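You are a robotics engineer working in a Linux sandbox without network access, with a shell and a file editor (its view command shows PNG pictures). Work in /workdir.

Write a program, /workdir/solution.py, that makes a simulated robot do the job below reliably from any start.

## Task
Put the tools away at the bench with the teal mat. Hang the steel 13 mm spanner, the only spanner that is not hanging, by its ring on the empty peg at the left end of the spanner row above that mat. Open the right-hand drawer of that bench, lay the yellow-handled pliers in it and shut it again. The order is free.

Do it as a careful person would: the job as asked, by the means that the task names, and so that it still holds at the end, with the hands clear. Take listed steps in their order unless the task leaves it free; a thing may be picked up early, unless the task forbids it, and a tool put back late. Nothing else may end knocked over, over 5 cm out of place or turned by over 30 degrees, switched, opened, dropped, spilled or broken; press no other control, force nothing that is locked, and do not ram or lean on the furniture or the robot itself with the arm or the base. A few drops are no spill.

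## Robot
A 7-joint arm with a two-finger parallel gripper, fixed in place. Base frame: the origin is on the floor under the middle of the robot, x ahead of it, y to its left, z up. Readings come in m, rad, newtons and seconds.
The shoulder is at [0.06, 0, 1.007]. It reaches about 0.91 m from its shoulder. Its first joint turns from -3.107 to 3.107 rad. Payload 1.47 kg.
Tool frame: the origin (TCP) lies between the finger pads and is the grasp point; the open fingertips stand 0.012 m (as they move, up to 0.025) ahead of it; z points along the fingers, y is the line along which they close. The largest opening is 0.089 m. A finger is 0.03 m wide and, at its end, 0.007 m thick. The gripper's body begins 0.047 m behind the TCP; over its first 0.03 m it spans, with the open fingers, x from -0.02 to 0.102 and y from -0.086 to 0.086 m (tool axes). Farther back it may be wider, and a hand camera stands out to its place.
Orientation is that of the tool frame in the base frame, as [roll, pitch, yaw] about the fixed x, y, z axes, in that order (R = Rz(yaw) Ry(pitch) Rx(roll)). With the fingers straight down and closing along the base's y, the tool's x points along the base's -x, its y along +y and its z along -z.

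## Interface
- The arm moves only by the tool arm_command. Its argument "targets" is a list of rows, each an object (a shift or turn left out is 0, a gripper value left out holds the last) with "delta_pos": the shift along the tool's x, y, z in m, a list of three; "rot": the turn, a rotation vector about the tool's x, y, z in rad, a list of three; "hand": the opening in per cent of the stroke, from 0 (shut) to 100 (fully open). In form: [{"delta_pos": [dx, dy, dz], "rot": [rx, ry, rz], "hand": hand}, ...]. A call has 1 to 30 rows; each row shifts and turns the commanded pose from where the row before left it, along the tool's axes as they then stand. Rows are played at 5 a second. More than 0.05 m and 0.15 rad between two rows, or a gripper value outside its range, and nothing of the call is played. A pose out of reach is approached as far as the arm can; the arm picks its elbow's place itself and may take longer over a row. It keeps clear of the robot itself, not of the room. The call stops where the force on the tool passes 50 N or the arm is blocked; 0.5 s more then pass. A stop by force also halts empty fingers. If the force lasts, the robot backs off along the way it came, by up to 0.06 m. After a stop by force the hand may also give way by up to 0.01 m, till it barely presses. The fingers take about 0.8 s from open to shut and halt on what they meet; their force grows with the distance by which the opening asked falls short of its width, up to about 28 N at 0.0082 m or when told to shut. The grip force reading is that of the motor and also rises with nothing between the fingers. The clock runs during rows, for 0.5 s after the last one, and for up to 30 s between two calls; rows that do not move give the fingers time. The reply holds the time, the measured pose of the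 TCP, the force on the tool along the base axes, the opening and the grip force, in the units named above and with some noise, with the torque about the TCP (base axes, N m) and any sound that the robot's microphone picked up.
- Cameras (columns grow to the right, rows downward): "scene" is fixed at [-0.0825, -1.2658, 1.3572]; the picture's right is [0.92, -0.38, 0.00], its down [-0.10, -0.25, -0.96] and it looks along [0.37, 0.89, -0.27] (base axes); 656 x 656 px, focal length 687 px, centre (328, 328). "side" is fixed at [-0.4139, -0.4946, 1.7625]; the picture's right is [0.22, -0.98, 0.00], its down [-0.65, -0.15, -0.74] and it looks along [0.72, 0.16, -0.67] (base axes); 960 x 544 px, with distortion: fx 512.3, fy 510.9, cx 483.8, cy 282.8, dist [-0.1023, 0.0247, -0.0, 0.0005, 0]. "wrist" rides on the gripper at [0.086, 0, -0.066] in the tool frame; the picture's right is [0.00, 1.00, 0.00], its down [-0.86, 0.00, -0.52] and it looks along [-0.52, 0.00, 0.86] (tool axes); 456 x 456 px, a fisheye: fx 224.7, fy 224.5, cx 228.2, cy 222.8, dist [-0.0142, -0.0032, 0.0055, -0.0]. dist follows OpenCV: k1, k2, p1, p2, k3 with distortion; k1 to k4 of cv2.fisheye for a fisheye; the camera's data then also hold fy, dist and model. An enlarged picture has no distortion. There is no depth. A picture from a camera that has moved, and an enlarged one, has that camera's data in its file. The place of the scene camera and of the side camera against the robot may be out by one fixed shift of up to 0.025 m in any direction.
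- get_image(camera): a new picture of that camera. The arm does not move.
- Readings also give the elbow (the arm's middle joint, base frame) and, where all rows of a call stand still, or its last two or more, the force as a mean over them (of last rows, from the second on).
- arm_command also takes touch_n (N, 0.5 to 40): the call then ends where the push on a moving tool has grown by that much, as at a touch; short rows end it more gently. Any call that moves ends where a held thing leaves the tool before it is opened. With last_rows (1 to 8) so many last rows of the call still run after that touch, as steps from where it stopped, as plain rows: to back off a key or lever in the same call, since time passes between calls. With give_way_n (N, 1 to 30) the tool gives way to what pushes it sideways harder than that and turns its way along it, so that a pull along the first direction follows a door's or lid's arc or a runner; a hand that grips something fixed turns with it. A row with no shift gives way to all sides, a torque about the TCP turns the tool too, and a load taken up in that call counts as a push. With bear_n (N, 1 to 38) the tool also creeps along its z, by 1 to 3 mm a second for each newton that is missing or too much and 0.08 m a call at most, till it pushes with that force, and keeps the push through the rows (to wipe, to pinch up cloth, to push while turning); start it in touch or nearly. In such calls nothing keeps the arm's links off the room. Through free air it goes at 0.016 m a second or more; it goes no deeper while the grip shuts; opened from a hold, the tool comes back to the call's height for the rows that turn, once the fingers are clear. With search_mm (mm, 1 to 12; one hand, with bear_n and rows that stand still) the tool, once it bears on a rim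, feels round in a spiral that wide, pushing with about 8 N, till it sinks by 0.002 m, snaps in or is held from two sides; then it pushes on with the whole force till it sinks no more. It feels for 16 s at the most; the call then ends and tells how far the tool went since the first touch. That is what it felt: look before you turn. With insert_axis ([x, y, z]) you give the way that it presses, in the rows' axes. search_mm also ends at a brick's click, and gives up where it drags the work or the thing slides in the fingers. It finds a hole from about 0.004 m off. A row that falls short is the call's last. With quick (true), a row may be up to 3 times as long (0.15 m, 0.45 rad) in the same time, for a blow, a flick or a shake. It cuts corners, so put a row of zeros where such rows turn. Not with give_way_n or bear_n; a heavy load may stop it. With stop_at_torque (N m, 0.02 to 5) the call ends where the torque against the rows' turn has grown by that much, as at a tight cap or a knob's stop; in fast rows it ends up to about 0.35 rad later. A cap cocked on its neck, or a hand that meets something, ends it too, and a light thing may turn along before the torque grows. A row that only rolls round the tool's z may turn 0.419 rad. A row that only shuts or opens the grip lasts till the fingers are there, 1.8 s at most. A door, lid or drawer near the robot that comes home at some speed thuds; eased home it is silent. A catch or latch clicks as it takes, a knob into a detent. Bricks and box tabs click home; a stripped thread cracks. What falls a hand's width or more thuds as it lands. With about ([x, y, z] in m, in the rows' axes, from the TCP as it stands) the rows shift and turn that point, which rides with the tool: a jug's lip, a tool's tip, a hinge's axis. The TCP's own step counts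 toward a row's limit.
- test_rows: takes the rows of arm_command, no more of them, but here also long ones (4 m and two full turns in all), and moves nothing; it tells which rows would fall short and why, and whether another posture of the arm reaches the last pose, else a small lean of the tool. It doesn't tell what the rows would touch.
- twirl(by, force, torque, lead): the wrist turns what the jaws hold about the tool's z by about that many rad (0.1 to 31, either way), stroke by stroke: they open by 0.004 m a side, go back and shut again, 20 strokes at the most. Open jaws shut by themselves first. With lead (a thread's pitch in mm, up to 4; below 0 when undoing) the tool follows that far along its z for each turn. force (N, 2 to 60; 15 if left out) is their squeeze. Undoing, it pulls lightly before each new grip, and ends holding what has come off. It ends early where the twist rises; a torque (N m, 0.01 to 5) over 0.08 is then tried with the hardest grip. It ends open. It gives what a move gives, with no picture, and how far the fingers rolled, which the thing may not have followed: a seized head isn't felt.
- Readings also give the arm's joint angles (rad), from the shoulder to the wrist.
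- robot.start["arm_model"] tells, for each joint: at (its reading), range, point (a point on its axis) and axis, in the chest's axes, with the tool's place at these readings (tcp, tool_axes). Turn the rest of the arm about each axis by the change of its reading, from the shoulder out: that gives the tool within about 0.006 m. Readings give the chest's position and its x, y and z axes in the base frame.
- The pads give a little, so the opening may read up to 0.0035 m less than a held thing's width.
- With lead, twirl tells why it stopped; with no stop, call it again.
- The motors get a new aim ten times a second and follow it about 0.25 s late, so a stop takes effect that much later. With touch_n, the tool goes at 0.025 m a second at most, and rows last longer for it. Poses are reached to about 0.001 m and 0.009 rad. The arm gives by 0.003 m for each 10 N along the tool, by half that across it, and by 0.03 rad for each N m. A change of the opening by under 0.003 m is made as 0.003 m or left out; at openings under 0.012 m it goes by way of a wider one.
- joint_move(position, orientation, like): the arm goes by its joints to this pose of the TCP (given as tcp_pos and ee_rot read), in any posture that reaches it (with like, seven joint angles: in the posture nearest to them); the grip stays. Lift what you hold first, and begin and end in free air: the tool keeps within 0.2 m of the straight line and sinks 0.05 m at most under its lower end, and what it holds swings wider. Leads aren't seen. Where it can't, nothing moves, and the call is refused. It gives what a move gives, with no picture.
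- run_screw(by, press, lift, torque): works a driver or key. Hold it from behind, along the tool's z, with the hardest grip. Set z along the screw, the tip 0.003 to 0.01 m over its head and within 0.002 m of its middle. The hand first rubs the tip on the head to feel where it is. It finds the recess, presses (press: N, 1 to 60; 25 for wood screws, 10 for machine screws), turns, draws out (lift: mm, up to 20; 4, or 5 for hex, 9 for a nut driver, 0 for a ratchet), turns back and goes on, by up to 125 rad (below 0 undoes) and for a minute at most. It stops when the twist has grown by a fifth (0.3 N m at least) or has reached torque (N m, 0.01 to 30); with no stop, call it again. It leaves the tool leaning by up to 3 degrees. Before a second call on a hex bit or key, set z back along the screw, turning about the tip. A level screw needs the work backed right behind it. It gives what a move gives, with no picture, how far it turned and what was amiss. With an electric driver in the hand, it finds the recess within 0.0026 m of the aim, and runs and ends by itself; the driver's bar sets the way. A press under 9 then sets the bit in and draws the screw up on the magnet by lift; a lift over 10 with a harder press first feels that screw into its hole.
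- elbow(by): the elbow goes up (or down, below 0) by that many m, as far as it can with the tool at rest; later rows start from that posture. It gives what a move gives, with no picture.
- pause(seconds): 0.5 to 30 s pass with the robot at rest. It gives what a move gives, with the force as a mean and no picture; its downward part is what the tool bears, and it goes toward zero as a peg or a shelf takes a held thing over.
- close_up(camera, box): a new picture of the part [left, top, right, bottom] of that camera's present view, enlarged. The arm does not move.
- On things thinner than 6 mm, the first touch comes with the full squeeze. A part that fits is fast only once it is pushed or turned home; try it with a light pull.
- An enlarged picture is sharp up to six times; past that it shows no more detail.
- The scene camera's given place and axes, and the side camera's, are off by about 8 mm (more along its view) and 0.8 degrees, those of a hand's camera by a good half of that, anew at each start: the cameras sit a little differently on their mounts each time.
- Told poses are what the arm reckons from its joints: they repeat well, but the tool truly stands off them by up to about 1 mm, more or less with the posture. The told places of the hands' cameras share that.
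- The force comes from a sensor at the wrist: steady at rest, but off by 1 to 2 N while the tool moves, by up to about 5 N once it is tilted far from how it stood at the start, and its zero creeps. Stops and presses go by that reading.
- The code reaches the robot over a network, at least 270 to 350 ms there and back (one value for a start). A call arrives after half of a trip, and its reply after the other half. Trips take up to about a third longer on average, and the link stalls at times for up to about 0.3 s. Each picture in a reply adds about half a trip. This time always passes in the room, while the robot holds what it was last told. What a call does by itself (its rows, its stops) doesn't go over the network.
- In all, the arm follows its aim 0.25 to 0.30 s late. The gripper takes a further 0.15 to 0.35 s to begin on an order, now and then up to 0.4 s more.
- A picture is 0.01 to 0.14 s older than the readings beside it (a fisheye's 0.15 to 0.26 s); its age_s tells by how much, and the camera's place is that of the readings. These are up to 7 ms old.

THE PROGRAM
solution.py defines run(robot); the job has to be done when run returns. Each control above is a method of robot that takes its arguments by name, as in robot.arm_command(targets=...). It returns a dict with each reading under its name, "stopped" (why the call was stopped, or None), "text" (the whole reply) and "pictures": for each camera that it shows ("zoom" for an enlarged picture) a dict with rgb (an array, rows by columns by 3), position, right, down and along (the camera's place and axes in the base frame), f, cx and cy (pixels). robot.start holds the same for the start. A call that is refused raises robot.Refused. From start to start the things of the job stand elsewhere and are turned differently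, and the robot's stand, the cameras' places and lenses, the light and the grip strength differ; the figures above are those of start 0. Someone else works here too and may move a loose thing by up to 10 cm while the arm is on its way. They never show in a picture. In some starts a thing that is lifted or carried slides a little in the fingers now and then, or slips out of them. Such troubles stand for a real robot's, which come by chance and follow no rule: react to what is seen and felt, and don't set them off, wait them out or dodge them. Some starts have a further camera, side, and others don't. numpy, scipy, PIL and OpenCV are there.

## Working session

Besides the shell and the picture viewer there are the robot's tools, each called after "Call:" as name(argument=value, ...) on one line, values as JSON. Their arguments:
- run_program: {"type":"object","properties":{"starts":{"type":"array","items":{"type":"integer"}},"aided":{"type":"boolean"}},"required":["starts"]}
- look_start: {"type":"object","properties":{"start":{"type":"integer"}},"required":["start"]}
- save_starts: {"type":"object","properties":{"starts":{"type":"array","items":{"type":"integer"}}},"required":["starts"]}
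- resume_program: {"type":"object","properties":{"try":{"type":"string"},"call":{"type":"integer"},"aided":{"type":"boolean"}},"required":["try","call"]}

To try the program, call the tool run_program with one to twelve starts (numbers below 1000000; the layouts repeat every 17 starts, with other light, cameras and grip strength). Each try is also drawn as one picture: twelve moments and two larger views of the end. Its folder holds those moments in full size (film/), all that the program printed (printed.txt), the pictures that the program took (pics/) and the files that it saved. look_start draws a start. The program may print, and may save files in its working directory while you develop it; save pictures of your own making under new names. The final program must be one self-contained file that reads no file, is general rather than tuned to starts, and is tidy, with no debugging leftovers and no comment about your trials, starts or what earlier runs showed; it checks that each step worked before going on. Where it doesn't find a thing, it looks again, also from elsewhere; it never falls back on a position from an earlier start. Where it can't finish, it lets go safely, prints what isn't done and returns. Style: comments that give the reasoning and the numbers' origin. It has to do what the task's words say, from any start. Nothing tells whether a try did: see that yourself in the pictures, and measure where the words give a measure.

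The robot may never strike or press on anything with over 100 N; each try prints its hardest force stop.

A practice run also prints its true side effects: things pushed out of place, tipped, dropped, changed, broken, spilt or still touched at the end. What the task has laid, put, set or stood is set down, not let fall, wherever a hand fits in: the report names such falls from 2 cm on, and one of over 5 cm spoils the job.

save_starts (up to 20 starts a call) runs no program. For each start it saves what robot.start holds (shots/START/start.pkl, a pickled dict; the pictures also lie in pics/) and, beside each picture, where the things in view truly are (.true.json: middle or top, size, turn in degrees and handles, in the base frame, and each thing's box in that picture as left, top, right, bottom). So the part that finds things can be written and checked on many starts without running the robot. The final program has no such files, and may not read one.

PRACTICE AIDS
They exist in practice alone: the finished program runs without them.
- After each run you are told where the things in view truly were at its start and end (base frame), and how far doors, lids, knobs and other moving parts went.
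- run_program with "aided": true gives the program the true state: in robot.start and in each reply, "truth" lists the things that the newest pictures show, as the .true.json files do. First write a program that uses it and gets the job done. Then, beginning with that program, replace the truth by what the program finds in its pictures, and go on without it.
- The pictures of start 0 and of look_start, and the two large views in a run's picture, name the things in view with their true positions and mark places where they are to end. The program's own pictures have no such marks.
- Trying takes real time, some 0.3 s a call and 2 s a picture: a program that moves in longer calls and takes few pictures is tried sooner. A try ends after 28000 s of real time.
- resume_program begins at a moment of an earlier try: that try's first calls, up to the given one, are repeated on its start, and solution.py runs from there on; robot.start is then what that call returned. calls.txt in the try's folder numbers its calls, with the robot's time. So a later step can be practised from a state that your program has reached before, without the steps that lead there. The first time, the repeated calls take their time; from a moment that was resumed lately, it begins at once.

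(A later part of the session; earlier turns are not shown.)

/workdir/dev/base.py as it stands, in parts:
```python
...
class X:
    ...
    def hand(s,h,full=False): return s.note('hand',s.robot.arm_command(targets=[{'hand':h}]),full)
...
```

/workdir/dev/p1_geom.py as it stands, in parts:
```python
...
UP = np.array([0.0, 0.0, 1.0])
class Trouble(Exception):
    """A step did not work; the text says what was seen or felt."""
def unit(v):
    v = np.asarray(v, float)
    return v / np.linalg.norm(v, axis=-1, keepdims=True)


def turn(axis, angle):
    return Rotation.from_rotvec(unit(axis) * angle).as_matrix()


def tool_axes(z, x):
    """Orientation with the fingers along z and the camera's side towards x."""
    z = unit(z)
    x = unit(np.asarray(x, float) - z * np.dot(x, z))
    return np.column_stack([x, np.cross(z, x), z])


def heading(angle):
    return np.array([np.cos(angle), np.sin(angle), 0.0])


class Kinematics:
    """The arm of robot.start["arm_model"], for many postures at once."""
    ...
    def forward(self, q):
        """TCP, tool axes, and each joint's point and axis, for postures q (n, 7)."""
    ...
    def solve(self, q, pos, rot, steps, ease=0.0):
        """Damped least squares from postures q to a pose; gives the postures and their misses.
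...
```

```bash
cd /workdir; cat > dev/p2_arm.py <<'EOF'


class Bench:
    """The bench's frame and the room that the arm must keep out of.

    Origin: the middle of the mat's top. x points to the pegboard, y to the left, z up.
    """

    # Boxes (x, y, z from and to) round the furniture, measured in pictures and rounded outward.
    FURNITURE = [
        (-0.205, 1, -2, 2, -1, 0.0),        # the benches
        (-0.24, 1, -2, 2, -0.15, -0.09),    # their handles
        (-0.2, 1, 0.24, 2, 0, 0.06),        # small things left of the mat
        (-0.2, 1, -2, -0.24, 0, 0.06),      # and right of it
        (0.04, 1, 0.30, 2, 0, 0.45),        # plant and ear defenders
        (-0.1, 1, -2, -0.42, 0, 0.45),      # the next bench's instruments
        (0.155, 1, -2, 2, 0, 1),            # the pegboard with its tools
        (0.012, 1, -2, 2, 0.445, 1.2),      # the shelf with its front board
    ]

    def __init__(self, origin, yaw):
        self.origin, self.yaw = np.array(origin, float), yaw
        self.axes = turn(UP, yaw)
        self.ahead, self.left = self.axes[:, 0], self.axes[:, 1]
        self.drawer_box = None

    def world(self, local):
        return self.origin + np.asarray(local, float) @ self.axes.T

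    def local(self, world):
        return (np.asarray(world, float) - self.origin) @ self.axes

    def distance(self, points):
        boxes = np.array(self.FURNITURE + ([self.drawer_box] if self.drawer_box else []))
        p = self.local(points)[..., None, :]
        outside = np.maximum(np.maximum(boxes[:, 0::2] - p, p - boxes[:, 1::2]), 0)
        return np.linalg.norm(outside, axis=-1).min(axis=-1)


def segment_distance(points, a, b):
    a, b = np.asarray(a, float), np.asarray(b, float)
    along = b - a
    share = np.clip(((points - a) * along).sum(-1) / (along * along).sum(-1), 0, 1)
    return np.linalg.norm(points - a - share[..., None] * along, axis=-1)


class Planner:
    """Chooses postures and joint paths; the robot's controller knows nothing of the room."""

    # Balls (x, y, z, radius in the tool frame) round the open fingers, the body and the camera.
    HAND = np.array([
        (0, 0.035, 0.005, 0.022), (0, -0.035, 0.005, 0.022), (0, 0.06, -0.05, 0.03),
        (0, -0.06, -0.05, 0.03), (0, 0, -0.10, 0.055), (0.093, 0, -0.085, 0.022),
        (0, 0, -0.15, 0.055), (0, 0, -0.20, 0.05)])
    # Balls round the links, which are about 0.1 m thick and bulge at the joints.
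    LINK_RADII = np.array([0.07, 0.07, 0.08, 0.07, 0.07, 0.07, 0.07, 0.07, 0.06])
    # Big joints move the arm far, the last one only rolls the hand.
    WEIGHTS = np.array([1.0, 1.2, 0.8, 0.8, 0.6, 0.6, 0.3])

    def __init__(self, kinematics):
        self.kin = kinematics
        self.random = np.random.default_rng(0)

    def clearance(self, q, bench, hand=True, load=None):
        """The least gap of each posture to the room, and to the robot's own stand."""
        tcp, rot, points, axes = self.kin.forward(q)
        shoulder, upper, elbow, wrist = points[:, 1], points[:, 2], points[:, 3], points[:, 4]
        forearm = [wrist - axes[:, 4] * back for back in (0.32, 0.24, 0.16, 0.08, 0.0)]
        links = np.stack([(shoulder + upper) / 2, upper, elbow, *forearm, points[:, 6]], axis=1)
        shape = self.HAND if load is None else np.vstack([self.HAND, load])
        balls = np.concatenate([links, tcp[:, None] + shape[:, :3] @ rot.transpose(0, 2, 1)], axis=1)
        radii = np.concatenate([self.LINK_RADII, shape[:, 3]])
        room = bench.distance(balls) - radii
        if not hand:
            room = room[:, :len(self.LINK_RADII)]
        # The stand: the arm's column, the plate 0.27 m under the shoulder, the mast behind it.
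        s = self.kin.shoulder
        far = slice(5, None)
        gaps = [room,
                segment_distance(balls[:, far], s - 0.27 * UP, s) - 0.06 - radii[far],
                segment_distance(balls[:, 8:], shoulder[:, None], upper[:, None]) - 0.05 - radii[8:],
                segment_distance(balls, s + (-0.165, 0.15, -0.3), s + (-0.165, 0.15, 0.5)) - 0.03 - radii,
                np.linalg.norm(balls - s - (-0.145, 0.17, 0.54), axis=-1) - 0.08 - radii,
                np.linalg.norm(np.maximum(np.abs(balls - s - (-0.06, 0.05, -0.5)) - (0.17, 0.2, 0.24), 0),
                               axis=-1) - radii]
        return np.concatenate(gaps, axis=1).min(axis=1)

    def postures(self, now, chain, bench):
        """Postures at the chain's first pose from which rows can follow all of it, with costs.

        During rows the controller moves the joints as little as it can, and so does solve().
        """
        kin = self.kin
        seeds = self.random.uniform(kin.low, kin.high, (120, 7)) * 0.85
        seeds[:40] = now + self.random.normal(0, 0.4, (40, 7))
        seeds[:20, 6] = np.linspace(-2.8, 2.8, 20)
        seeds[0] = now
        seeds = np.clip(seeds, kin.low, kin.high)
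        plain, eased = (kin.solve(seeds, *chain[0], 30, ease) for ease in (0.0, 0.5))
        first = np.vstack([q[miss < 5e-4] for q, miss in (plain, eased)])
        if not len(first):
            return first, np.zeros(0)
        q, track, worst = first, [first], np.zeros(len(first))
        for (p0, r0), (p1, r1) in zip(chain, chain[1:]):
            for pos, rot in between(p0, r0, p1, r1, 0.025, 0.12):
                q, miss = kin.solve(q, pos, rot, 2)
                worst = np.maximum(worst, miss)
                track.append(q)
        track = np.stack(track, axis=1)
        flat = track.reshape(-1, 7)
        gap = self.clearance(flat, bench, hand=False).reshape(len(first), -1).min(axis=1)
        margin = np.minimum(track - kin.low, kin.high - track).min(axis=1)
        elbow = kin.forward(flat)[2][:, 3, 2].reshape(len(first), -1).min(axis=1) - kin.shoulder[2]
        stride = np.abs(np.diff(track, axis=1)).max(axis=(1, 2), initial=0)
        cost = (np.linalg.norm((first - now) * self.WEIGHTS, axis=1)
                + 6 * np.maximum(0.45 - margin, 0).sum(axis=1) + 40 * np.maximum(0.05 - gap, 0)
                + 5 * np.maximum(0.2 - elbow, 0) + 8 * np.maximum(stride - 0.2, 0))
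        good = (worst < 1e-3) & (gap > 0.01) & (margin.min(axis=1) > 0.06)
        return first[good], cost[good]

    def path(self, now, goal, bench, load):
        """A clear joint path, straight or by one more posture, and its extra cost; or None."""
        def gaps(a, b):
            share = np.linspace(0, 1, 25)[:, None]
            q = a[:, None] * (1 - share) + b[:, None] * share
            return self.clearance(q.reshape(-1, 7), bench, load=load).reshape(len(q), -1).min(axis=1)

        # The ends may lie near something by design; the way between must not come much nearer.
        needed = min(0.02, self.clearance(np.array([now, goal]), bench, load=load).min() - 0.003)
        if gaps(now[None], goal[None])[0] >= needed:
            return [goal], 0.0
        share = self.random.uniform(0.15, 0.85, (300, 7))
        spread = self.random.uniform(0.1, 0.7, (300, 1))
        vias = now * (1 - share) + goal * share + self.random.normal(0, 1, (300, 7)) * spread
        vias = np.clip(vias, self.kin.low + 0.15, self.kin.high - 0.15)
        vias = vias[self.clearance(vias, bench, load=load) > 0.03]
        length = sum(np.linalg.norm((vias - end) * self.WEIGHTS, axis=1) for end in (now, goal))
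        direct = np.linalg.norm((goal - now) * self.WEIGHTS)
        for k in np.argsort(length):
            if gaps(np.array([now, vias[k]]), np.array([vias[k], goal])).min() >= needed:
                return [vias[k], goal], 0.3 + length[k] - direct
        return None

    def plans(self, now, chains, bench, load, extra):
        """The best few ways to begin one of the chains: (cost, which chain, joint path)."""
        choices = []
        for which, chain in enumerate(chains):
            for q, cost in zip(*self.postures(now, chain, bench)):
                choices.append((cost + extra[which], which, q))
        choices.sort(key=lambda choice: choice[0])
        found, tried = [], []
        for cost, which, q in choices:
            if len(found) >= 3 or len(tried) >= 15:
                break
            if any(np.abs(q - other).max() < 0.3 for other in tried):
                continue
            tried.append(q)
            way = self.path(now, q, bench, load)
            if way:
                found.append((cost + way[1], which, way[0]))
        return sorted(found, key=lambda plan: plan[0])


def between(p0, r0, p1, r1, step, swing):
    """Evenly spaced poses from one pose to another, the first left out."""
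    twist = Rotation.from_matrix(r0.T @ r1).as_rotvec()
    n = max(1, int(np.ceil(max(np.linalg.norm(p1 - p0) / step, np.linalg.norm(twist) / swing))))
    return [(p0 + (p1 - p0) * k / n, r0 @ Rotation.from_rotvec(twist * k / n).as_matrix())
            for k in range(1, n + 1)]


class Arm:
    """Moves in base coordinates, with the last readings at hand."""

    STROKE = 0.089
    STILL = {"delta_pos": [0.0, 0.0, 0.0]}

    def __init__(self, robot):
        self.robot = robot
        self.kin = Kinematics(robot.start)
        self.planner = Planner(self.kin)
        self.read(robot.start)
        self.aim = (self.pos, self.rot)

    def read(self, reply):
        self.pos = np.array(reply["tcp_pos"])
        self.rot = Rotation.from_euler("xyz", reply["ee_rot"]).as_matrix()
        self.joints = np.array(reply["joint angles"])
        self.force = np.array(reply.get("mean force", reply["ft_force"]))
        self.opening = reply["opening"]
        return reply["stopped"]

    def follow(self, poses, step=0.03, swing=0.12, settle=1, **options):
        """Straight rows through the poses. Gives the reason if they were stopped, else None."""
        rows, (pos, rot) = [], self.aim
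        for goal in poses:
            for p, r in between(pos, rot, *goal, step, swing):
                rows.append({"delta_pos": (rot.T @ (p - pos)).tolist(),
                             "rot": Rotation.from_matrix(rot.T @ r).as_rotvec().tolist()})
                pos, rot = p, r
        rows += [self.STILL] * settle
        stopped = None
        while rows and not stopped:
            stopped = self.read(self.robot.arm_command(targets=rows[:30], **options))
            rows = rows[30:]
        # Rows count from the commanded pose, which a stop or giving way puts where the tool is.
        strayed = np.linalg.norm(self.pos - pos) > 0.015
        if strayed and not stopped and "give_way_n" not in options:
            stopped = "the arm fell short of the pose"
        self.aim = (self.pos, self.rot) if stopped or "give_way_n" in options else (pos, rot)
        return stopped

    def move(self, pos, rot=None, **options):
        return self.follow([(np.array(pos, float), self.aim[1] if rot is None else rot)], **options)

    def shift(self, by, **options):
        return self.move(self.aim[0] + by, **options)

    def glide(self, pos, rot=None, **options):
        """A move through free air."""
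        stopped = self.move(pos, rot, **options)
        if stopped:
            raise Trouble(f"a move through free air ended early ({stopped})")

    def grip(self, width, **options):
        percent = float(np.clip(100 * width / self.STROKE, 0, 100))
        stopped = self.read(self.robot.arm_command(targets=[{"hand": percent}, self.STILL], **options))
        if stopped or options:
            self.aim = (self.pos, self.rot)
        return self.opening

    def rest(self, seconds=0.5):
        self.read(self.robot.pause(seconds=seconds))
        return self.force

    def travel(self, chains, bench, load=None, extra=None):
        """Go by the joints to the first pose of the chain that suits best, and give its number."""
        extra = extra or [0.0] * len(chains)
        for _ in range(3):
            plans = self.planner.plans(self.joints, chains, bench, load, extra)
            for _, which, path in plans:
                before = self.joints
                if self.walk(path, chains[which][0]):
                    return which
                if np.abs(self.joints - before).max() > 0.05:
                    break
        raise Trouble("no clear way to the next pose was found")

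    def walk(self, path, last_pose):
        """Play a joint path in pieces so short that the robot has no other way to choose."""
        stops, q = [], self.joints
        for goal in path:
            n = int(np.ceil(max(np.abs(goal - q)[:6].max() / 1.2, abs(goal - q)[6] / 2.6, 0.1)))
            stops += [q + (goal - q) * k / n for k in range(1, n + 1)]
            q = goal
        poses = list(zip(*self.kin.forward(np.array(stops))[:2]))
        for q, (pos, rot) in zip(stops, poses[:-1] + [last_pose]):
            try:
                reply = self.robot.joint_move(position=pos.tolist(), orientation=roll_pitch_yaw(rot),
                                              like=q.tolist())
            except self.robot.Refused:
                return False
            stopped = self.read(reply)
            self.aim = (self.pos, self.rot) if stopped else (pos, rot)
            if stopped:
                raise Trouble(f"a move by the joints ended early ({stopped})")
        return True


def roll_pitch_yaw(rot):
    """Angles about the fixed axes; with the fingers level, roll takes what yaw leaves."""
    yaw = np.arctan2(rot[1, 0], rot[0, 0])
    rest = turn(UP, -yaw) @ rot
    return [float(np.arctan2(-rest[1, 2], rest[1, 1])), float(np.arctan2(-rest[2, 0], rest[0, 0])), float(yaw)]
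EOF
cat > dev/p3_cam.py <<'EOF'


# The wrist camera in the tool frame, as the robot's description gives it.
LENS = np.array([0.086, 0.0, -0.066])


class View:
    """A picture with its camera. mount corrects the told place and axes (6 numbers, own axes)."""

    def __init__(self, picture, mount=None):
        self.picture = picture
        self.rgb = picture["rgb"]
        self.axes = np.column_stack([picture[key] for key in ("right", "down", "along")])
        self.position = np.array(picture["position"], float)
        if mount is not None:
            self.position = self.position + self.axes @ mount[:3]
            self.axes = self.axes @ Rotation.from_rotvec(mount[3:]).as_matrix()
        self.focal = np.array([picture["f"], picture.get("fy", picture["f"])])
        # The told centre counts from the picture's corner, array indices from a pixel's middle.
        self.centre = np.array([picture["cx"], picture["cy"]]) - 0.5
        self.fisheye = picture.get("model") == "fisheye"
        self.dist = np.array(picture.get("dist", np.zeros(5)), float)

    def stretch(self, radius):
        """The lens's radial factor; its tangential terms are under a third of a pixel."""
        k, r2 = self.dist, radius * radius
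        if self.fisheye:
            return 1 + r2 * (k[0] + r2 * (k[1] + r2 * (k[2] + r2 * k[3])))
        return 1 + r2 * (k[0] + r2 * (k[1] + r2 * k[4]))

    def project(self, points):
        p = (np.asarray(points, float) - self.position) @ self.axes
        off = np.linalg.norm(p[..., :2], axis=-1) + 1e-12
        angle = np.arctan2(off, p[..., 2])
        radius = angle if self.fisheye else np.tan(np.minimum(angle, 1.3))
        return p[..., :2] * (radius * self.stretch(radius) / off)[..., None] * self.focal + self.centre

    def rays(self, pixels):
        p = (np.asarray(pixels, float) - self.centre) / self.focal
        seen = np.linalg.norm(p, axis=-1) + 1e-12
        radius = seen
        for _ in range(10):
            radius = seen / self.stretch(radius)
        angle = radius if self.fisheye else np.arctan(radius)
        local = np.concatenate([p * (np.sin(angle) / seen)[..., None], np.cos(angle)[..., None]], axis=-1)
        return local @ self.axes.T

    def on_plane(self, pixels, point, normal=UP):
        rays = self.rays(pixels)
        return self.position + rays * (np.dot(point - self.position, normal) / (rays @ normal))[..., None]

    def sample(self, points, image=None):
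        """The picture's values at a 2-D array of places in the room, and which of them it shows."""
        pixels = self.project(points).astype(np.float32)
        image = self.rgb if image is None else image
        values = cv2.remap(image, pixels[..., 0], pixels[..., 1], cv2.INTER_LINEAR,
                           borderMode=cv2.BORDER_REPLICATE)
        shown = np.all((pixels >= 0) & (pixels <= np.array(image.shape[1::-1]) - 1), axis=-1)
        if self.fisheye:
            shown &= np.linalg.norm(pixels - self.centre, axis=-1) < 0.52 * image.shape[0]
        return values, shown


def grid(origin, across, down, us, vs):
    """Places origin + u * across + v * down, as rows (v) by columns (u)."""
    return origin + np.asarray(us)[None, :, None] * across + np.asarray(vs)[:, None, None] * down


def viewpoint(target, direction, distance, side):
    """A tool pose whose camera sees target along direction, in the part that the fingers leave free.

    That part is centred 20 degrees above the camera's axis, 11 degrees inward of the tool's z.
    """
    rot = tool_axes(direction, side) @ turn([0, 1, 0], np.radians(11))
    return target - unit(direction) * distance - rot @ LENS, rot
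EOF
cat > dev/truth.py <<'EOF'
import json,pickle,numpy as np
def bench_true(things):
    th={t['name']:t for t in things}
    d=th['tool bench right drawer'];ax=-np.array(d['axis']);yaw=np.round(np.arctan2(ax[1],ax[0])/(np.pi/4))*np.pi/4
    X=np.array([np.cos(yaw),np.sin(yaw),0]);Y=np.array([-X[1],X[0],0])
    o=np.array(d['handles'][0])+0.230*X+0.137*Y+d['now']*X;o[2]=0.933
    return o,yaw,th
def things_of(s): return json.load(open(f'/workdir/shots/{s%17}/pics/000_side.true.json'))['things']
EOF
cat > dev/t5.py <<'EOF'
import sys,pickle,time; sys.path.insert(0,'dev')
exec(''.join(open(f'dev/{f}.py').read() for f in ['p1_geom','p2_arm','p3_cam']))
from truth import *
np.set_printoptions(precision=2,suppress=True,linewidth=200)
for s in map(int,sys.argv[1:]):
    st=pickle.load(open(f'shots/{s}/start.pkl','rb'));K=Kinematics(st);P=Planner(K)
    o,yaw,th=bench_true(things_of(s));B=Bench(o,yaw);q=np.array(st['joint angles'])
    print('== start',s,'shoulder',B.local(K.shoulder))
    def go(tag,chains,load=None):
        global q
        t=time.time();pl=P.plans(q,chains,B,load,[0]*len(chains))
        if not pl: print(tag,'FAIL');return
        c,w,path=pl[0];q=path[-1]
        print('%-8s'%tag,'cost %.1f'%c,'opt',w,'legs',len(path),q,'t %.1f'%(time.time()-t))
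        for (p0,r0),(p1,r1) in zip(chains[w],chains[w][1:]):
            for p,r in between(p0,r0,p1,r1,0.025,0.12): q=K.solve(q[None],p,r,2)[0][0]
    D=lambda v:B.axes@np.array(v,float)
    go('v1',[[viewpoint(o,D([0.7,0,-1]),0.33,D([-1,0,0]))]])
    go('v2',[[viewpoint(o,D([0.45,-0.5,-1]),0.33,D([0,s_,0]))] for s_ in(1,-1)])
    go('v3',[[viewpoint(o,D([0.4,0.3,-1]),0.33,D([1,0,0]))]])
    peg=B.world([0.161,0.056,0.386])
    go('board',[[viewpoint(peg+D([0,-0.08,-0.06]),D([1,0,-0.2]),0.27,UP)]])
    for sg in (0,):
        sp=th['spanner'];c=np.array(sp['centre']);R=tool_axes(-UP,heading(np.radians(sp['yaw'])+sg))
        go('span',[[(c+0.09*UP,R),(c+0.02*UP,R),(c+0.09*UP,R)]])
    R=tool_axes(D([np.cos(.44),0,-np.sin(.44)]),UP);R0=tool_axes(B.ahead,UP);ring=np.array([0.1,0,0.021])
    go('hang',[[(peg+D([-0.07,0,-0.03])-R@ring,R),(peg-R@ring,R),(peg+D([0.028,0,-0.01])-R0@ring,R0),(peg+D([-0.07,0,-0.01])-R0@ring,R0)]])
    h=np.array(th['tool bench right drawer']['handles'][0])
    ch=[]
    for sgn in (1,-1):
      for phi in (0.5,0.7):
        z=D([np.cos(phi),0,-np.sin(phi)]);R=tool_axes(z,sgn*B.left)
        ch.append([(h-0.09*z,R),(h,R),(h-0.23*B.ahead,R),(h-0.23*B.ahead-0.05*z,R)])
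    go('pull',ch)
    B.drawer_box=(-0.24-0.23,0,-0.33,0.09,-0.17,-0.075)
    sp=th['pliers'];c=np.array(sp['centre'])
    go('plier',[[(c+0.09*UP,R),(c+0.02*UP,R),(c+0.09*UP,R)] for R in [tool_axes(-UP,heading(np.radians(sp['yaw'])+a)) for a in (0,np.pi)]])
    c=h+D([0.137-0.23,0.047,0])
    go('lay',[[(c+0.2*UP,R),(c,R),(c+0.2*UP,R)] for R in [tool_axes(-UP,heading(yaw+a)) for a in (0,np.pi)]])
    go('push',[c[::-1] for c in ch])
EOF
python3 dev/t5.py 0 3 4 8 9 13
```

```text
== start 0 shoulder [-0.55  0.36  0.07]
v1       cost 1.1 opt 0 legs 1 [-0.87  0.18  0.12  1.34  0.27  1.32  2.36] t 0.1
v2       cost 1.2 opt 1 legs 1 [-0.43 -0.27  0.19  2.14 -0.64  0.84  1.82] t 0.1
v3       cost 1.6 opt 0 legs 1 [-0.98  0.26 -0.1   1.38  0.65  1.48 -1.04] t 0.0
board    cost 1.0 opt 0 legs 1 [-0.9   0.04  0.03  1.87  1.84  0.91 -2.  ] t 0.0
span     cost 1.5 opt 0 legs 1 [-0.54  0.33  0.07  1.44 -0.02  1.37  0.4 ] t 0.1
hang     cost 2.3 opt 0 legs 1 [-0.43  0.05 -0.16  1.75  1.12  0.59 -1.32] t 0.1
pull     cost 1.4 opt 3 legs 2 [-1.    0.4  -0.41  2.01  1.28  1.07 -0.66] t 0.5
plier FAIL
lay      cost 1.6 opt 0 legs 2 [-0.97  0.09 -0.13  1.8   0.01  1.25 -1.11] t 0.3
push FAIL
== start 3 shoulder [-0.66  0.05  0.07]
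v1       cost 3.1 opt 0 legs 1 [ 0.36  0.86  1.93  1.45 -1.06  1.55 -2.67] t 0.1
v2       cost 0.6 opt 0 legs 1 [ 0.39  0.76  1.94  1.58 -1.17  1.62 -0.92] t 0.1
v3       cost 1.0 opt 0 legs 1 [-0.33  0.9   2.03  1.98 -0.67  1.03  0.33] t 0.1
board    cost 1.3 opt 0 legs 1 [-0.07  0.89  1.83  1.95 -2.53  0.38  1.69] t 0.1
span     cost 1.8 opt 0 legs 1 [ 0.75  0.71  1.38  1.44 -0.69  1.55 -0.92] t 0.1
hang     cost 2.7 opt 0 legs 1 [ 1.37  0.13  0.21  1.8  -0.16  0.08  0.14] t 0.1
pull     cost 3.7 opt 3 legs 2 [ 0.96  0.16 -0.41  2.77 -1.21 -0.83  1.87] t 0.6
plier    cost 3.4 opt 0 legs 2 [ 1.27  0.71  0.14  0.86 -0.09  1.58  0.2 ] t 0.2
lay      cost 2.0 opt 0 legs 1 [ 1.2  -0.37 -0.02  2.28 -0.01  1.23 -0.39] t 0.2
push FAIL
== start 4 shoulder [-0.5   0.36  0.07]
v1       cost 1.4 opt 0 legs 1 [-0.13  0.07 -0.75  1.49  0.37  1.33  2.24] t 0.1
v2       cost 1.2 opt 1 legs 1 [ 0.02 -0.44 -0.2   2.27 -0.8   0.94  1.89] t 0.1
v3       cost 1.8 opt 0 legs 1 [ 0.94 -0.85 -1.42  1.51 -0.32  1.39 -0.51] t 0.1
board    cost 1.2 opt 0 legs 1 [ 0.81 -0.86 -1.23  2.03  1.02  0.21 -1.82] t 0.1
span     cost 2.2 opt 0 legs 1 [ 0.31  0.44 -1.07  1.53  0.39  1.4   2.3 ] t 0.1
hang     cost 2.4 opt 0 legs 1 [ 0.9   0.49 -1.9   1.86  1.59  1.09 -1.46] t 0.1
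pull     cost 1.7 opt 3 legs 2 [ 0.98 -0.46 -2.37  2.08  0.82  0.79 -0.51] t 0.5
plier FAIL
lay      cost 1.3 opt 0 legs 1 [ 0.6  -0.12 -1.74  1.88 -0.13  1.24 -1.09] t 0.3
push FAIL
== start 8 shoulder [-0.62  0.32  0.07]
v1       cost 1.0 opt 0 legs 1 [0.02 0.29 0.19 1.21 0.18 1.3  2.53] t 0.1
v2       cost 1.0 opt 1 legs 1 [ 0.18 -0.06  0.51  1.91 -0.7   0.95  1.94] t 0.1
v3       cost 1.4 opt 0 legs 1 [-0.28  0.27  0.2   1.4   0.56  1.34 -0.88] t 0.1
board    cost 1.0 opt 0 legs 1 [-0.21  0.11  0.33  1.78  1.9   0.71 -2.05] t 0.1
span     cost 1.7 opt 0 legs 1 [ 0.34  0.57  0.13  1.1  -0.07  1.48 -0.32] t 0.1
hang     cost 2.5 opt 0 legs 1 [-0.46  0.27  0.94  1.66  0.65  0.33 -0.96] t 0.1
pull     cost 1.8 opt 3 legs 2 [-1.45  0.66  1.17  2.19  0.59  0.4  -0.21] t 0.6
plier FAIL
lay      cost 1.6 opt 0 legs 2 [-1.38  0.36  1.4   1.79 -0.37  1.31 -0.67] t 0.3
push FAIL
== start 9 shoulder [-0.66  0.25  0.07]
v1       cost 2.1 opt 0 legs 1 [ 1.27  0.29 -0.23  1.21  0.28  1.29  2.6 ] t 0.1
v2       cost 0.9 opt 1 legs 1 [ 1.54  0.09  0.12  1.72 -0.76  1.1   2.07] t 0.1
v3       cost 1.4 opt 0 legs 1 [ 1.08  0.18 -0.29  1.51  0.66  1.27 -0.84] t 0.1
board    cost 1.0 opt 0 legs 1 [ 1.19  0.1  -0.13  1.77  2.05  0.59 -2.12] t 0.1
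span     cost 1.4 opt 0 legs 1 [ 1.46  0.31 -0.12  1.47  0.04  1.36 -1.87] t 0.1
hang     cost 2.4 opt 0 legs 1 [ 0.72  0.27  0.65  1.62  0.54  0.24 -0.77] t 0.1
pull     cost 1.9 opt 3 legs 2 [-0.49  0.42  1.13  2.3   1.14  0.39 -0.51] t 0.6
plier FAIL
lay      cost 1.5 opt 0 legs 1 [-1.35 -0.02  2.13  1.9   0.02  1.23 -0.8 ] t 0.3
push FAIL
== start 13 shoulder [-0.52  0.27  0.07]
v1       cost 1.3 opt 0 legs 1 [-0.07 -0.13  0.18  1.7   0.3   1.24  2.42] t 0.1
v2       cost 0.9 opt 1 legs 1 [ 0.27 -0.46  0.46  2.24 -0.5   0.94  1.88] t 0.1
v3       cost 1.4 opt 0 legs 1 [-0.04 -0.09 -0.17  1.81  0.61  1.37 -1.02] t 0.1
board    cost 1.0 opt 0 legs 1 [ 0.05 -0.26 -0.02  2.17  1.9   0.81 -2.05] t 0.1
span     cost 1.5 opt 0 legs 1 [ 0.33  0.16  0.14  1.67 -0.02  1.31 -0.44] t 0.1
hang     cost 2.7 opt 0 legs 1 [ 1.51 -0.43 -1.    2.12  0.22  0.19 -0.64] t 0.1
pull     cost 1.9 opt 3 legs 2 [ 1.13 -0.74 -1.68  2.48  0.3   0.43 -0.13] t 0.7
plier FAIL
lay      cost 1.3 opt 0 legs 1 [ 0.62 -0.34 -0.79  2.15 -0.26  1.25 -0.85] t 0.3
push FAIL
```

```bash
cd /workdir; cat > dev/e3.py <<'EOF'

import pickle
def bench_true(things):
    th={}
    for t in things: th.setdefault(t['name'],t)
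    d=th['tool bench right drawer'];ax=-np.array(d['axis']);yaw=np.round(np.arctan2(ax[1],ax[0])/(np.pi/4))*np.pi/4
    X=np.array([np.cos(yaw),np.sin(yaw),0]);Y=np.array([-X[1],X[0],0])
    o=np.array(d['handles'][0])+0.230*X+0.137*Y+d['now']*X;o[2]=0.933
    return o,yaw,th
def run(robot):
    np.set_printoptions(precision=3,suppress=True,linewidth=200)
    D_={}
    try: exp(robot,D_)
    finally: pickle.dump(D_,open('data.pkl','wb'))
def exp(robot,data):
    tr=robot.start['truth'];tr=tr['things'] if isinstance(tr,dict) else tr
    o,yaw,th=bench_true(tr);B=Bench(o,yaw);arm=Arm(robot);data['truth']=(o,yaw,th);data['start']=robot.start
    D=lambda v:B.axes@np.array(v,float)
    def pic(tag):
        r=robot.get_image(camera='wrist');data[tag]=r['pictures']['wrist'];data[tag+'_pose']=(arm.pos,arm.rot);data[tag+'_truth']=r['truth'];print(tag,arm.joints,arm.pos-arm.aim[0]);return View(data[tag])
    def zoom(tag,P,half):
        u,v=np.clip(pic(tag).project(P),half,456-half)
        data[tag+'_z']=robot.close_up(camera='wrist',box=[int(u-half),int(v-half),int(u+half),int(v+half)])['pictures']['zoom']
    go=lambda ch:arm.travel(ch,B)
    go([[viewpoint(o,D([0.7,0,-1]),0.33,D([-1,0,0]))]]);pic('v1')
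    go([[viewpoint(o,D([0.45,-0.5,-1]),0.33,D([0,s_,0]))] for s_ in(1,-1)]);pic('v2')
    go([[viewpoint(o,D([0.35,0.45,-1]),0.33,D([1,0,0]))]]);pic('v3')
    go([[viewpoint(o,D([0.15,0,-1]),0.27,D([1,0,0]))]]);pic('v4')
    go([[viewpoint(o,D([1.3,0,-1]),0.33,D([1,0,0]))]]);pic('v5')
    R0=tool_axes(B.ahead,UP)
    go([[(B.world([-0.08,0.05,0.33])-R0@LENS,R0)]]);pic('b1')
    arm.glide(B.world([-0.08,-0.07,0.33])-R0@LENS);pic('b2')
    peg=B.world([0.161,0.056,0.386])
    for k,dy in enumerate((-0.05,0,0.06)):
        arm.glide(peg+D([-0.125,dy,0])-R0@LENS);zoom(f'h{k}',peg,35)
    arm.glide(peg+D([-0.22,0,-0.06])-R0@LENS)
    for name in ('spanner','pliers'):
        sp=th[name];c=np.array(sp['centre']);R=tool_axes(-UP,heading(np.radians(sp['yaw'])))
        go([[(c+0.09*UP-R[:,0]*0.04,R)]]);zoom(name,c,125)
    h=np.array(th['tool bench right drawer']['handles'][0])
    for k,el in enumerate((0.75,0.3)):
        go([[viewpoint(B.world([-0.2,-0.11,-0.11]),D([np.cos(el),0,-np.sin(el)]),0.22,s)] for s in (UP,B.left,-B.left)]);pic(f'd{k}')
EOF
cat dev/p1_geom.py dev/p2_arm.py dev/p3_cam.py dev/e3.py > solution.py
```

```text
(no output)
```

Call:
run_program(starts=[0,3,8,9], aided=true)

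```text
start 0: the program crashed; ended at 40 s after 30 calls; force stops 0; side effects: none; picture: runs/005_start0/film.png
truly, at the start (base frame, m): spanner middle [0.566, -0.267, 0.937], turned -50.0 degrees; first spanner peg top [0.798, -0.304, 1.31], turned -90.0 degrees; tool bench right drawer middle [0.536, -0.48, 0.803], slid to 0.0 (shut 0.0, open 0.306); pliers middle [0.561, -0.51, 0.938], turned -77.0 degrees; battery pack middle [0.698, -0.228, 1.47], turned 180.0 degrees; battery pack middle [0.715, -0.084, 1.47], turned 180.0 degrees
truly, at the end (base frame, m): spanner middle [0.566, -0.267, 0.937], turned -50.0 degrees; first spanner peg top [0.798, -0.304, 1.31], turned -90.0 degrees; tool bench right drawer middle [0.536, -0.48, 0.803], slid to 0.0 (shut 0.0, open 0.306); pliers middle [0.561, -0.51, 0.938], turned -77.0 degrees; craft mat middle [0.612, -0.36, 0.931], turned -90.0 degrees; multimeter middle [0.6, -0.05, 0.956], turned -82.0 degrees; tape measure middle [0.796, -0.307, 1.028], turned -90.0 degrees; tool bench left drawer middle [0.536, -0.076, 0.803], slid to 0.0 (shut 0.0, open 0.306); tweezers middle [0.79, -0.329, 0.933], turned -89.0 degrees; screwdriver middle [0.798, -0.23, 1.099], turned 111.0 degrees; screwdriver middle [0.798, -0.191, 1.118], turned 109.0 degrees; screwdriver middle [0.798, -0.155, 1.105], turned -147.0 degrees; long-nose pliers middle [0.801, -0.405, 1.062], turned -90.0 degrees; screwdriver middle [0.798, -0.118, 1.119], turned 111.0 degrees; screwdriver middle [0.798, -0.076, 1.109], turned -24.0 degrees; plastic tray liner middle [0.53, 0.075, 0.931], turned -88.0 degrees
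truly, parts that move: tool bench right drawer slides from 0 (shut) to 306 (open) mm: 0 at the start, 0 to 0 on the way, 0 at the end; orbital sander switch turns from -7 (shut) to 7 (open) degrees: -7 at the start, -7 to -7 on the way, -7 at the end; tool bench left drawer slides from 0 (shut) to 306 (open) mm: 0 at the start, 0 to 0 on the way, 0 at the end
v1 [-0.915  0.185  0.176  1.333  0.257  1.323  2.372] [-0.    -0.    -0.001]
v2 [-0.417 -0.274  0.187  2.143 -0.648  0.836  1.817] [-0.  0.  0.]
v3 [-1.14   0.557  0.091  0.946  0.599  1.712 -0.885] [-0. -0.  0.]
v4 [-0.976  0.14   0.239  1.562  0.209  1.192 -0.796] [-0.  0. -0.]
v5 [-1.112 -0.223 -0.105  2.41   1.337  1.019 -2.044] [-0. -0.  0.]
b1 [-0.815 -0.038  0.105  2.056  2.032  0.815 -2.199] [ 0.    -0.001  0.   ]
b2 [-0.97   0.243  0.084  1.738  1.868  0.946 -2.087] [-0.    -0.001 -0.   ]
h0 [-0.744  0.337  0.175  1.468  1.855  0.607 -1.984] [0.    0.001 0.001]
h1 [-0.7    0.241  0.204  1.585  1.957  0.545 -2.072] [-0. -0.  0.]
h2 [-0.634  0.15   0.237  1.684  2.094  0.464 -2.185] [-0.     0.    -0.001]
spanner [-0.475  0.195  0.019  1.63  -0.003  1.318  0.414] [-0. -0. -0.]
Traceback (most recent call last):
  File "solution.py", line 446, in run
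    try: exp(robot,D_)
         ~~~^^^^^^^^^^
  File "solution.py", line 472, in exp
    go([[(c+0.09*UP-R[:,0]*0.04,R)]]);zoom(name,c,125)
    ~~^^^^^^^^^^^^^^^^^^^^^^^^^^^^^^^
  File "solution.py", line 457, in <lambda>
    go=lambda ch:arm.travel(ch,B)
                 ~~~~~~~~~~^^^^^^
  File "solution.py", line 331, in travel
    raise Trouble("no clear way to the next pose was found")
<run_path>.Trouble: no clear way to the next pose was found

start 3: the program ran to its end; ended at 58 s after 40 calls; force stops 0; side effects: none; picture: runs/005_start3/film.png
truly, at the start (base frame, m): spanner middle [0.009, 0.563, 0.937], turned 172.0 degrees; first spanner peg top [0.054, 0.848, 1.31], turned 0.0 degrees; tool bench right drawer middle [0.23, 0.586, 0.803], slid to 0.0 (shut 0.0, open 0.306); pliers middle [0.211, 0.63, 0.938], turned 67.0 degrees
truly, at the end (base frame, m): spanner middle [0.009, 0.563, 0.937], turned 172.0 degrees; first spanner peg top [0.054, 0.848, 1.31], turned 0.0 degrees; tool bench right drawer middle [0.23, 0.586, 0.803], slid to 0.0 (shut 0.0, open 0.306); pliers middle [0.211, 0.63, 0.938], turned 67.0 degrees; craft mat middle [0.11, 0.662, 0.931], turned 0.0 degrees; tool case right latch middle [0.345, 0.57, 0.563], turned to -0.0 degrees (shut 0.0, open 70.0); pocket work light middle [0.439, 0.682, 0.954], turned -8.0 degrees; tool case left latch middle [0.075, 0.57, 0.563], turned to -0.0 degrees (shut 0.0, open 70.0)
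truly, parts that move: tool bench right drawer slides from 0 (shut) to 306 (open) mm: 0 at the start, 0 to 0 on the way, 0 at the end; tool bench left drawer slides from 0 (shut) to 306 (open) mm: 0 at the start, 0 to 0 on the way, 0 at the end; power board power switch turns from -7 (shut) to 7 (open) degrees: 7 at the start, 7 to 7 on the way, 7 at the end; tyre inflator pressure dial turns from 0 (shut) to 120 (open) degrees: 0 at the start, 0 to 0 on the way, 0 at the end; tool case right latch turns from 0 (shut) to 70 (open) degrees: -0 at the start, -0 to -0 on the way, -0 at the end; tool case left latch turns from 0 (shut) to 70 (open) degrees: -0 at the start, -0 to -0 on the way, -0 at the end
v1 [ 0.346  0.822  1.892  1.447 -1.007  1.515 -2.693] [-0.     0.     0.001]
v2 [ 0.333  0.675  1.897  1.595 -1.082  1.536 -0.949] [-0.  0. -0.]
v3 [-0.276  0.855  1.899  1.836 -0.457  1.072  0.171] [-0.001  0.    -0.   ]
v4 [ 0.145  0.564  1.702  1.676 -0.668  1.229  0.333] [0. 0. 0.]
v5 [-0.942  0.894  2.168  2.731 -2.087  0.241  1.415] [-0. -0. -0.]
b1 [ 0.131  0.906  1.752  2.018 -2.667  0.607  1.815] [-0.  0.  0.]
b2 [ 0.007  1.011  1.696  1.873 -2.735  0.333  1.747] [ 0.    -0.001  0.   ]
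h0 [ 0.579  0.916  1.421  1.361 -2.438  0.323  1.536] [ 0. -0.  0.]
h1 [ 0.637  0.895  1.436  1.407 -2.457  0.426  1.574] [-0.  0. -0.]
h2 [ 0.735  0.873  1.433  1.431 -2.454  0.539  1.6  ] [-0. -0.  0.]
spanner [ 0.62   0.768  1.484  1.477 -0.768  1.578 -0.937] [-0. -0.  0.]
pliers [ 0.714  0.712  1.072  1.182 -0.611  1.571  0.49 ] [ 0. -0.  0.]
d0 [ 0.307  0.236  0.145  2.302 -1.943 -0.864 -0.585] [-0.    -0.001 -0.001]
d1 [ 0.101  0.667  0.15   2.505 -1.543 -1.187 -1.536] [-0.  0. -0.]

start 8: the program crashed; ended at 45 s after 31 calls; force stops 0; side effects: none; picture: runs/005_start8/film.png
truly, at the start (base frame, m): spanner middle [0.629, 0.258, 0.937], turned 45.0 degrees; first spanner peg top [0.814, 0.385, 1.31], turned -45.0 degrees; tool bench right drawer middle [0.754, 0.075, 0.803], slid to 0.0 (shut 0.0, open 0.306); pliers middle [0.809, 0.167, 0.938], turned -61.0 degrees
truly, at the end (base frame, m): spanner middle [0.629, 0.258, 0.937], turned 45.0 degrees; first spanner peg top [0.814, 0.385, 1.31], turned -45.0 degrees; tool bench right drawer middle [0.754, 0.075, 0.803], slid to 0.0 (shut 0.0, open 0.306); pliers middle [0.809, 0.167, 0.938], turned -61.0 degrees; craft mat middle [0.723, 0.214, 0.931], turned -45.0 degrees; multimeter middle [0.495, 0.424, 0.956], turned -37.0 degrees; tape measure middle [0.815, 0.381, 1.028], turned -45.0 degrees; tweezers middle [0.826, 0.362, 0.933], turned -44.0 degrees; tool bench left drawer middle [0.468, 0.361, 0.803], slid to 0.0 (shut 0.0, open 0.306); screwdriver middle [0.762, 0.437, 1.099], turned 156.0 degrees; long-nose pliers middle [0.888, 0.316, 1.062], turned -45.0 degrees; screwdriver middle [0.734, 0.465, 1.118], turned 154.0 degrees; screwdriver middle [0.709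, 0.491, 1.105], turned -102.0 degrees; screwdriver middle [0.683, 0.516, 1.119], turned 156.0 degrees; screwdriver middle [0.653, 0.546, 1.109], turned 21.0 degrees; spanner middle [0.85, 0.353, 1.223], turned 43.0 degrees
truly, parts that move: tool bench right drawer slides from 0 (shut) to 306 (open) mm: 0 at the start, 0 to 0 on the way, 0 at the end; tool bench left drawer slides from 0 (shut) to 306 (open) mm: 0 at the start, 0 to 0 on the way, 0 at the end
v1 [0.037 0.288 0.168 1.204 0.19  1.309 2.525] [-0.  0.  0.]
v2 [ 0.344 -0.065  0.353  1.915 -0.716  0.949  1.95 ] [-0.001  0.     0.   ]
v3 [-0.307  0.55   0.25   0.984  0.515  1.585 -0.752] [0. 0. 0.]
v4 [-0.161  0.25   0.391  1.445  0.096  1.178 -0.602] [ 0.    -0.001 -0.001]
v5 [-0.323 -0.248  0.129  2.44   1.501  0.864 -2.019] [-0.    -0.001 -0.001]
b1 [-0.082  0.072  0.347  1.92   2.169  0.644 -2.307] [ 0.    -0.001  0.   ]
b2 [-0.159  0.305  0.258  1.649  1.922  0.749 -2.136] [0.    0.001 0.001]
h0 [ 0.11   0.497  0.314  1.251  1.798  0.401 -1.977] [ 0.     0.001 -0.   ]
h1 [ 0.145  0.419  0.349  1.347  1.939  0.339 -2.108] [-0. -0.  0.]
h2 [ 0.213  0.353  0.368  1.412  2.135  0.264 -2.281] [ 0.  0. -0.]
spanner [ 0.346  0.398  0.075  1.349 -0.033  1.4   -0.365] [ 0.    -0.    -0.001]
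Traceback (most recent call last):
  File "solution.py", line 446, in run
    try: exp(robot,D_)
         ~~~^^^^^^^^^^
  File "solution.py", line 472, in exp
    go([[(c+0.09*UP-R[:,0]*0.04,R)]]);zoom(name,c,125)
    ~~^^^^^^^^^^^^^^^^^^^^^^^^^^^^^^^
  File "solution.py", line 457, in <lambda>
    go=lambda ch:arm.travel(ch,B)
                 ~~~~~~~~~~^^^^^^
  File "solution.py", line 331, in travel
    raise Trouble("no clear way to the next pose was found")
<run_path>.Trouble: no clear way to the next pose was found

start 9: the program crashed; ended at 46 s after 31 calls; force stops 0; side effects: none; picture: runs/005_start9/film.png
truly, at the start (base frame, m): spanner middle [0.177, 0.555, 0.937], turned -176.0 degrees; first spanner peg top [0.254, 0.848, 1.31], turned 0.0 degrees; tool bench right drawer middle [0.43, 0.586, 0.803], slid to 0.0 (shut 0.0, open 0.306); pliers middle [0.366, 0.663, 0.938], turned 159.0 degrees
truly, at the end (base frame, m): spanner middle [0.177, 0.555, 0.937], turned -176.0 degrees; first spanner peg top [0.254, 0.848, 1.31], turned 0.0 degrees; tool bench right drawer middle [0.43, 0.586, 0.803], slid to 0.0 (shut 0.0, open 0.306); pliers middle [0.366, 0.663, 0.938], turned 159.0 degrees; craft mat middle [0.31, 0.662, 0.931], turned 0.0 degrees; multimeter middle [0.0, 0.65, 0.956], turned 8.0 degrees; tape measure middle [0.257, 0.846, 1.028], turned 0.0 degrees; tool bench left drawer middle [0.026, 0.586, 0.803], slid to 0.0 (shut 0.0, open 0.306); tweezers middle [0.279, 0.84, 0.933], turned 1.0 degrees; screwdriver middle [0.18, 0.848, 1.099], turned -159.0 degrees; long-nose pliers middle [0.355, 0.851, 1.062], turned 0.0 degrees; screwdriver middle [0.141, 0.848, 1.118], turned -161.0 degrees; screwdriver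 middle [0.105, 0.848, 1.105], turned -57.0 degrees; screwdriver middle [0.068, 0.848, 1.119], turned -159.0 degrees; plastic tray liner middle [-0.125, 0.58, 0.931], turned 2.0 degrees; screw tray middle [-0.125, 0.625, 0.941], turned 0.0 degrees
truly, parts that move: tool bench right drawer slides from 0 (shut) to 306 (open) mm: 0 at the start, 0 to 0 on the way, 0 at the end; tool bench left drawer slides from 0 (shut) to 306 (open) mm: 0 at the start, 0 to 0 on the way, 0 at the end
v1 [ 1.237  0.291 -0.187  1.206  0.264  1.285  2.613] [-0.  0. -0.]
v2 [ 1.518  0.094  0.134  1.721 -0.761  1.1    2.066] [-0.     0.    -0.001]
v3 [ 0.796  0.405 -0.051  1.194  0.661  1.482 -0.75 ] [-0. -0. -0.]
v4 [ 1.016  0.241  0.098  1.44   0.14   1.161 -0.501] [ 0.001 -0.    -0.   ]
v5 [ 0.932 -0.326 -0.056  2.515  1.623  0.599 -2.004] [ 0.    -0.001 -0.   ]
b1 [ 1.065  0.105  0.155  1.854  2.36   0.51  -2.449] [ 0.001 -0.     0.   ]
b2 [ 0.932  0.278  0.08   1.665  2.077  0.653 -2.208] [-0.     0.001 -0.   ]
h0 [ 1.157  0.546  0.147  1.154  1.897  0.302 -1.991] [-0.001  0.     0.   ]
h1 [ 1.213  0.492  0.175  1.211  2.049  0.227 -2.147] [-0. -0.  0.]
h2 [ 1.316  0.452  0.154  1.234  2.286  0.152 -2.361] [-0. -0. -0.]
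spanner [ 1.351  0.363 -0.068  1.398  0.024  1.384 -1.927] [-0. -0.  0.]
Traceback (most recent call last):
  File "solution.py", line 446, in run
    try: exp(robot,D_)
         ~~~^^^^^^^^^^
  File "solution.py", line 472, in exp
    go([[(c+0.09*UP-R[:,0]*0.04,R)]]);zoom(name,c,125)
    ~~^^^^^^^^^^^^^^^^^^^^^^^^^^^^^^^
  File "solution.py", line 457, in <lambda>
    go=lambda ch:arm.travel(ch,B)
                 ~~~~~~~~~~^^^^^^
  File "solution.py", line 331, in travel
    raise Trouble("no clear way to the next pose was found")
<run_path>.Trouble: no clear way to the next pose was found
```

```bash
cd /workdir; cat > dev/lib.py <<'EOF'
import sys,pickle,time,glob,json,os
sys.path.insert(0,'/workdir/dev')
exec(''.join(open(f'/workdir/dev/{f}.py').read() for f in ['p1_geom','p2_arm','p3_cam']))
from truth import *
np.set_printoptions(precision=4,suppress=True,linewidth=200)
def data(run): return pickle.load(open(f'/workdir/runs/{run}/data.pkl','rb'))
def save(name,im): cv2.imwrite(f'/workdir/viz/{name}.png',im[:,:,::-1] if im.ndim==3 else im)
def ruler(im,us,vs,step=0.02):
    im=im.copy()
    for u in np.arange(np.ceil(us.min()/step)*step,us.max(),step):
        k=int(np.argmin(abs(us-u)));im[:8,k]=(255,0,0);im[::6,k]=(255,0,0);cv2.putText(im,'%d'%round(u*1000),(k+2,18),0,0.35,(255,0,0))
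    for v in np.arange(np.ceil(vs.min()/step)*step,vs.max(),step):
        k=int(np.argmin(abs(vs-v)));im[k,::6]=(255,0,0);cv2.putText(im,'%d'%round(v*1000),(2,k-2),0,0.35,(255,0,0))
    return im
EOF
cat > dev/t6.py <<'EOF'
from lib import *
d=data('005_start3');o,yaw,th=d['truth'];ims=[]
for n in ('spanner','pliers'):
    c=np.array(th[n]['centre']);c[2]+=0.002;x=heading(np.radians(th[n]['yaw']));y=np.cross(UP,x)
    us=np.arange(-0.11,0.11,0.0002);vs=np.arange(0.025,-0.025,-0.0002) if n=='spanner' else np.arange(0.05,-0.05,-0.0002)
    im,sh=View(d[n+'_z']).sample(grid(c,x,y,us,vs));im2,_=View(d[n]).sample(grid(c,x,y,us,vs));im[~sh]=im2[~sh]
    ims.append(ruler(im,us,vs,0.01))
save('a',np.vstack(ims))
EOF
cd dev; python3 t6.py
```

```text
(no output)
```

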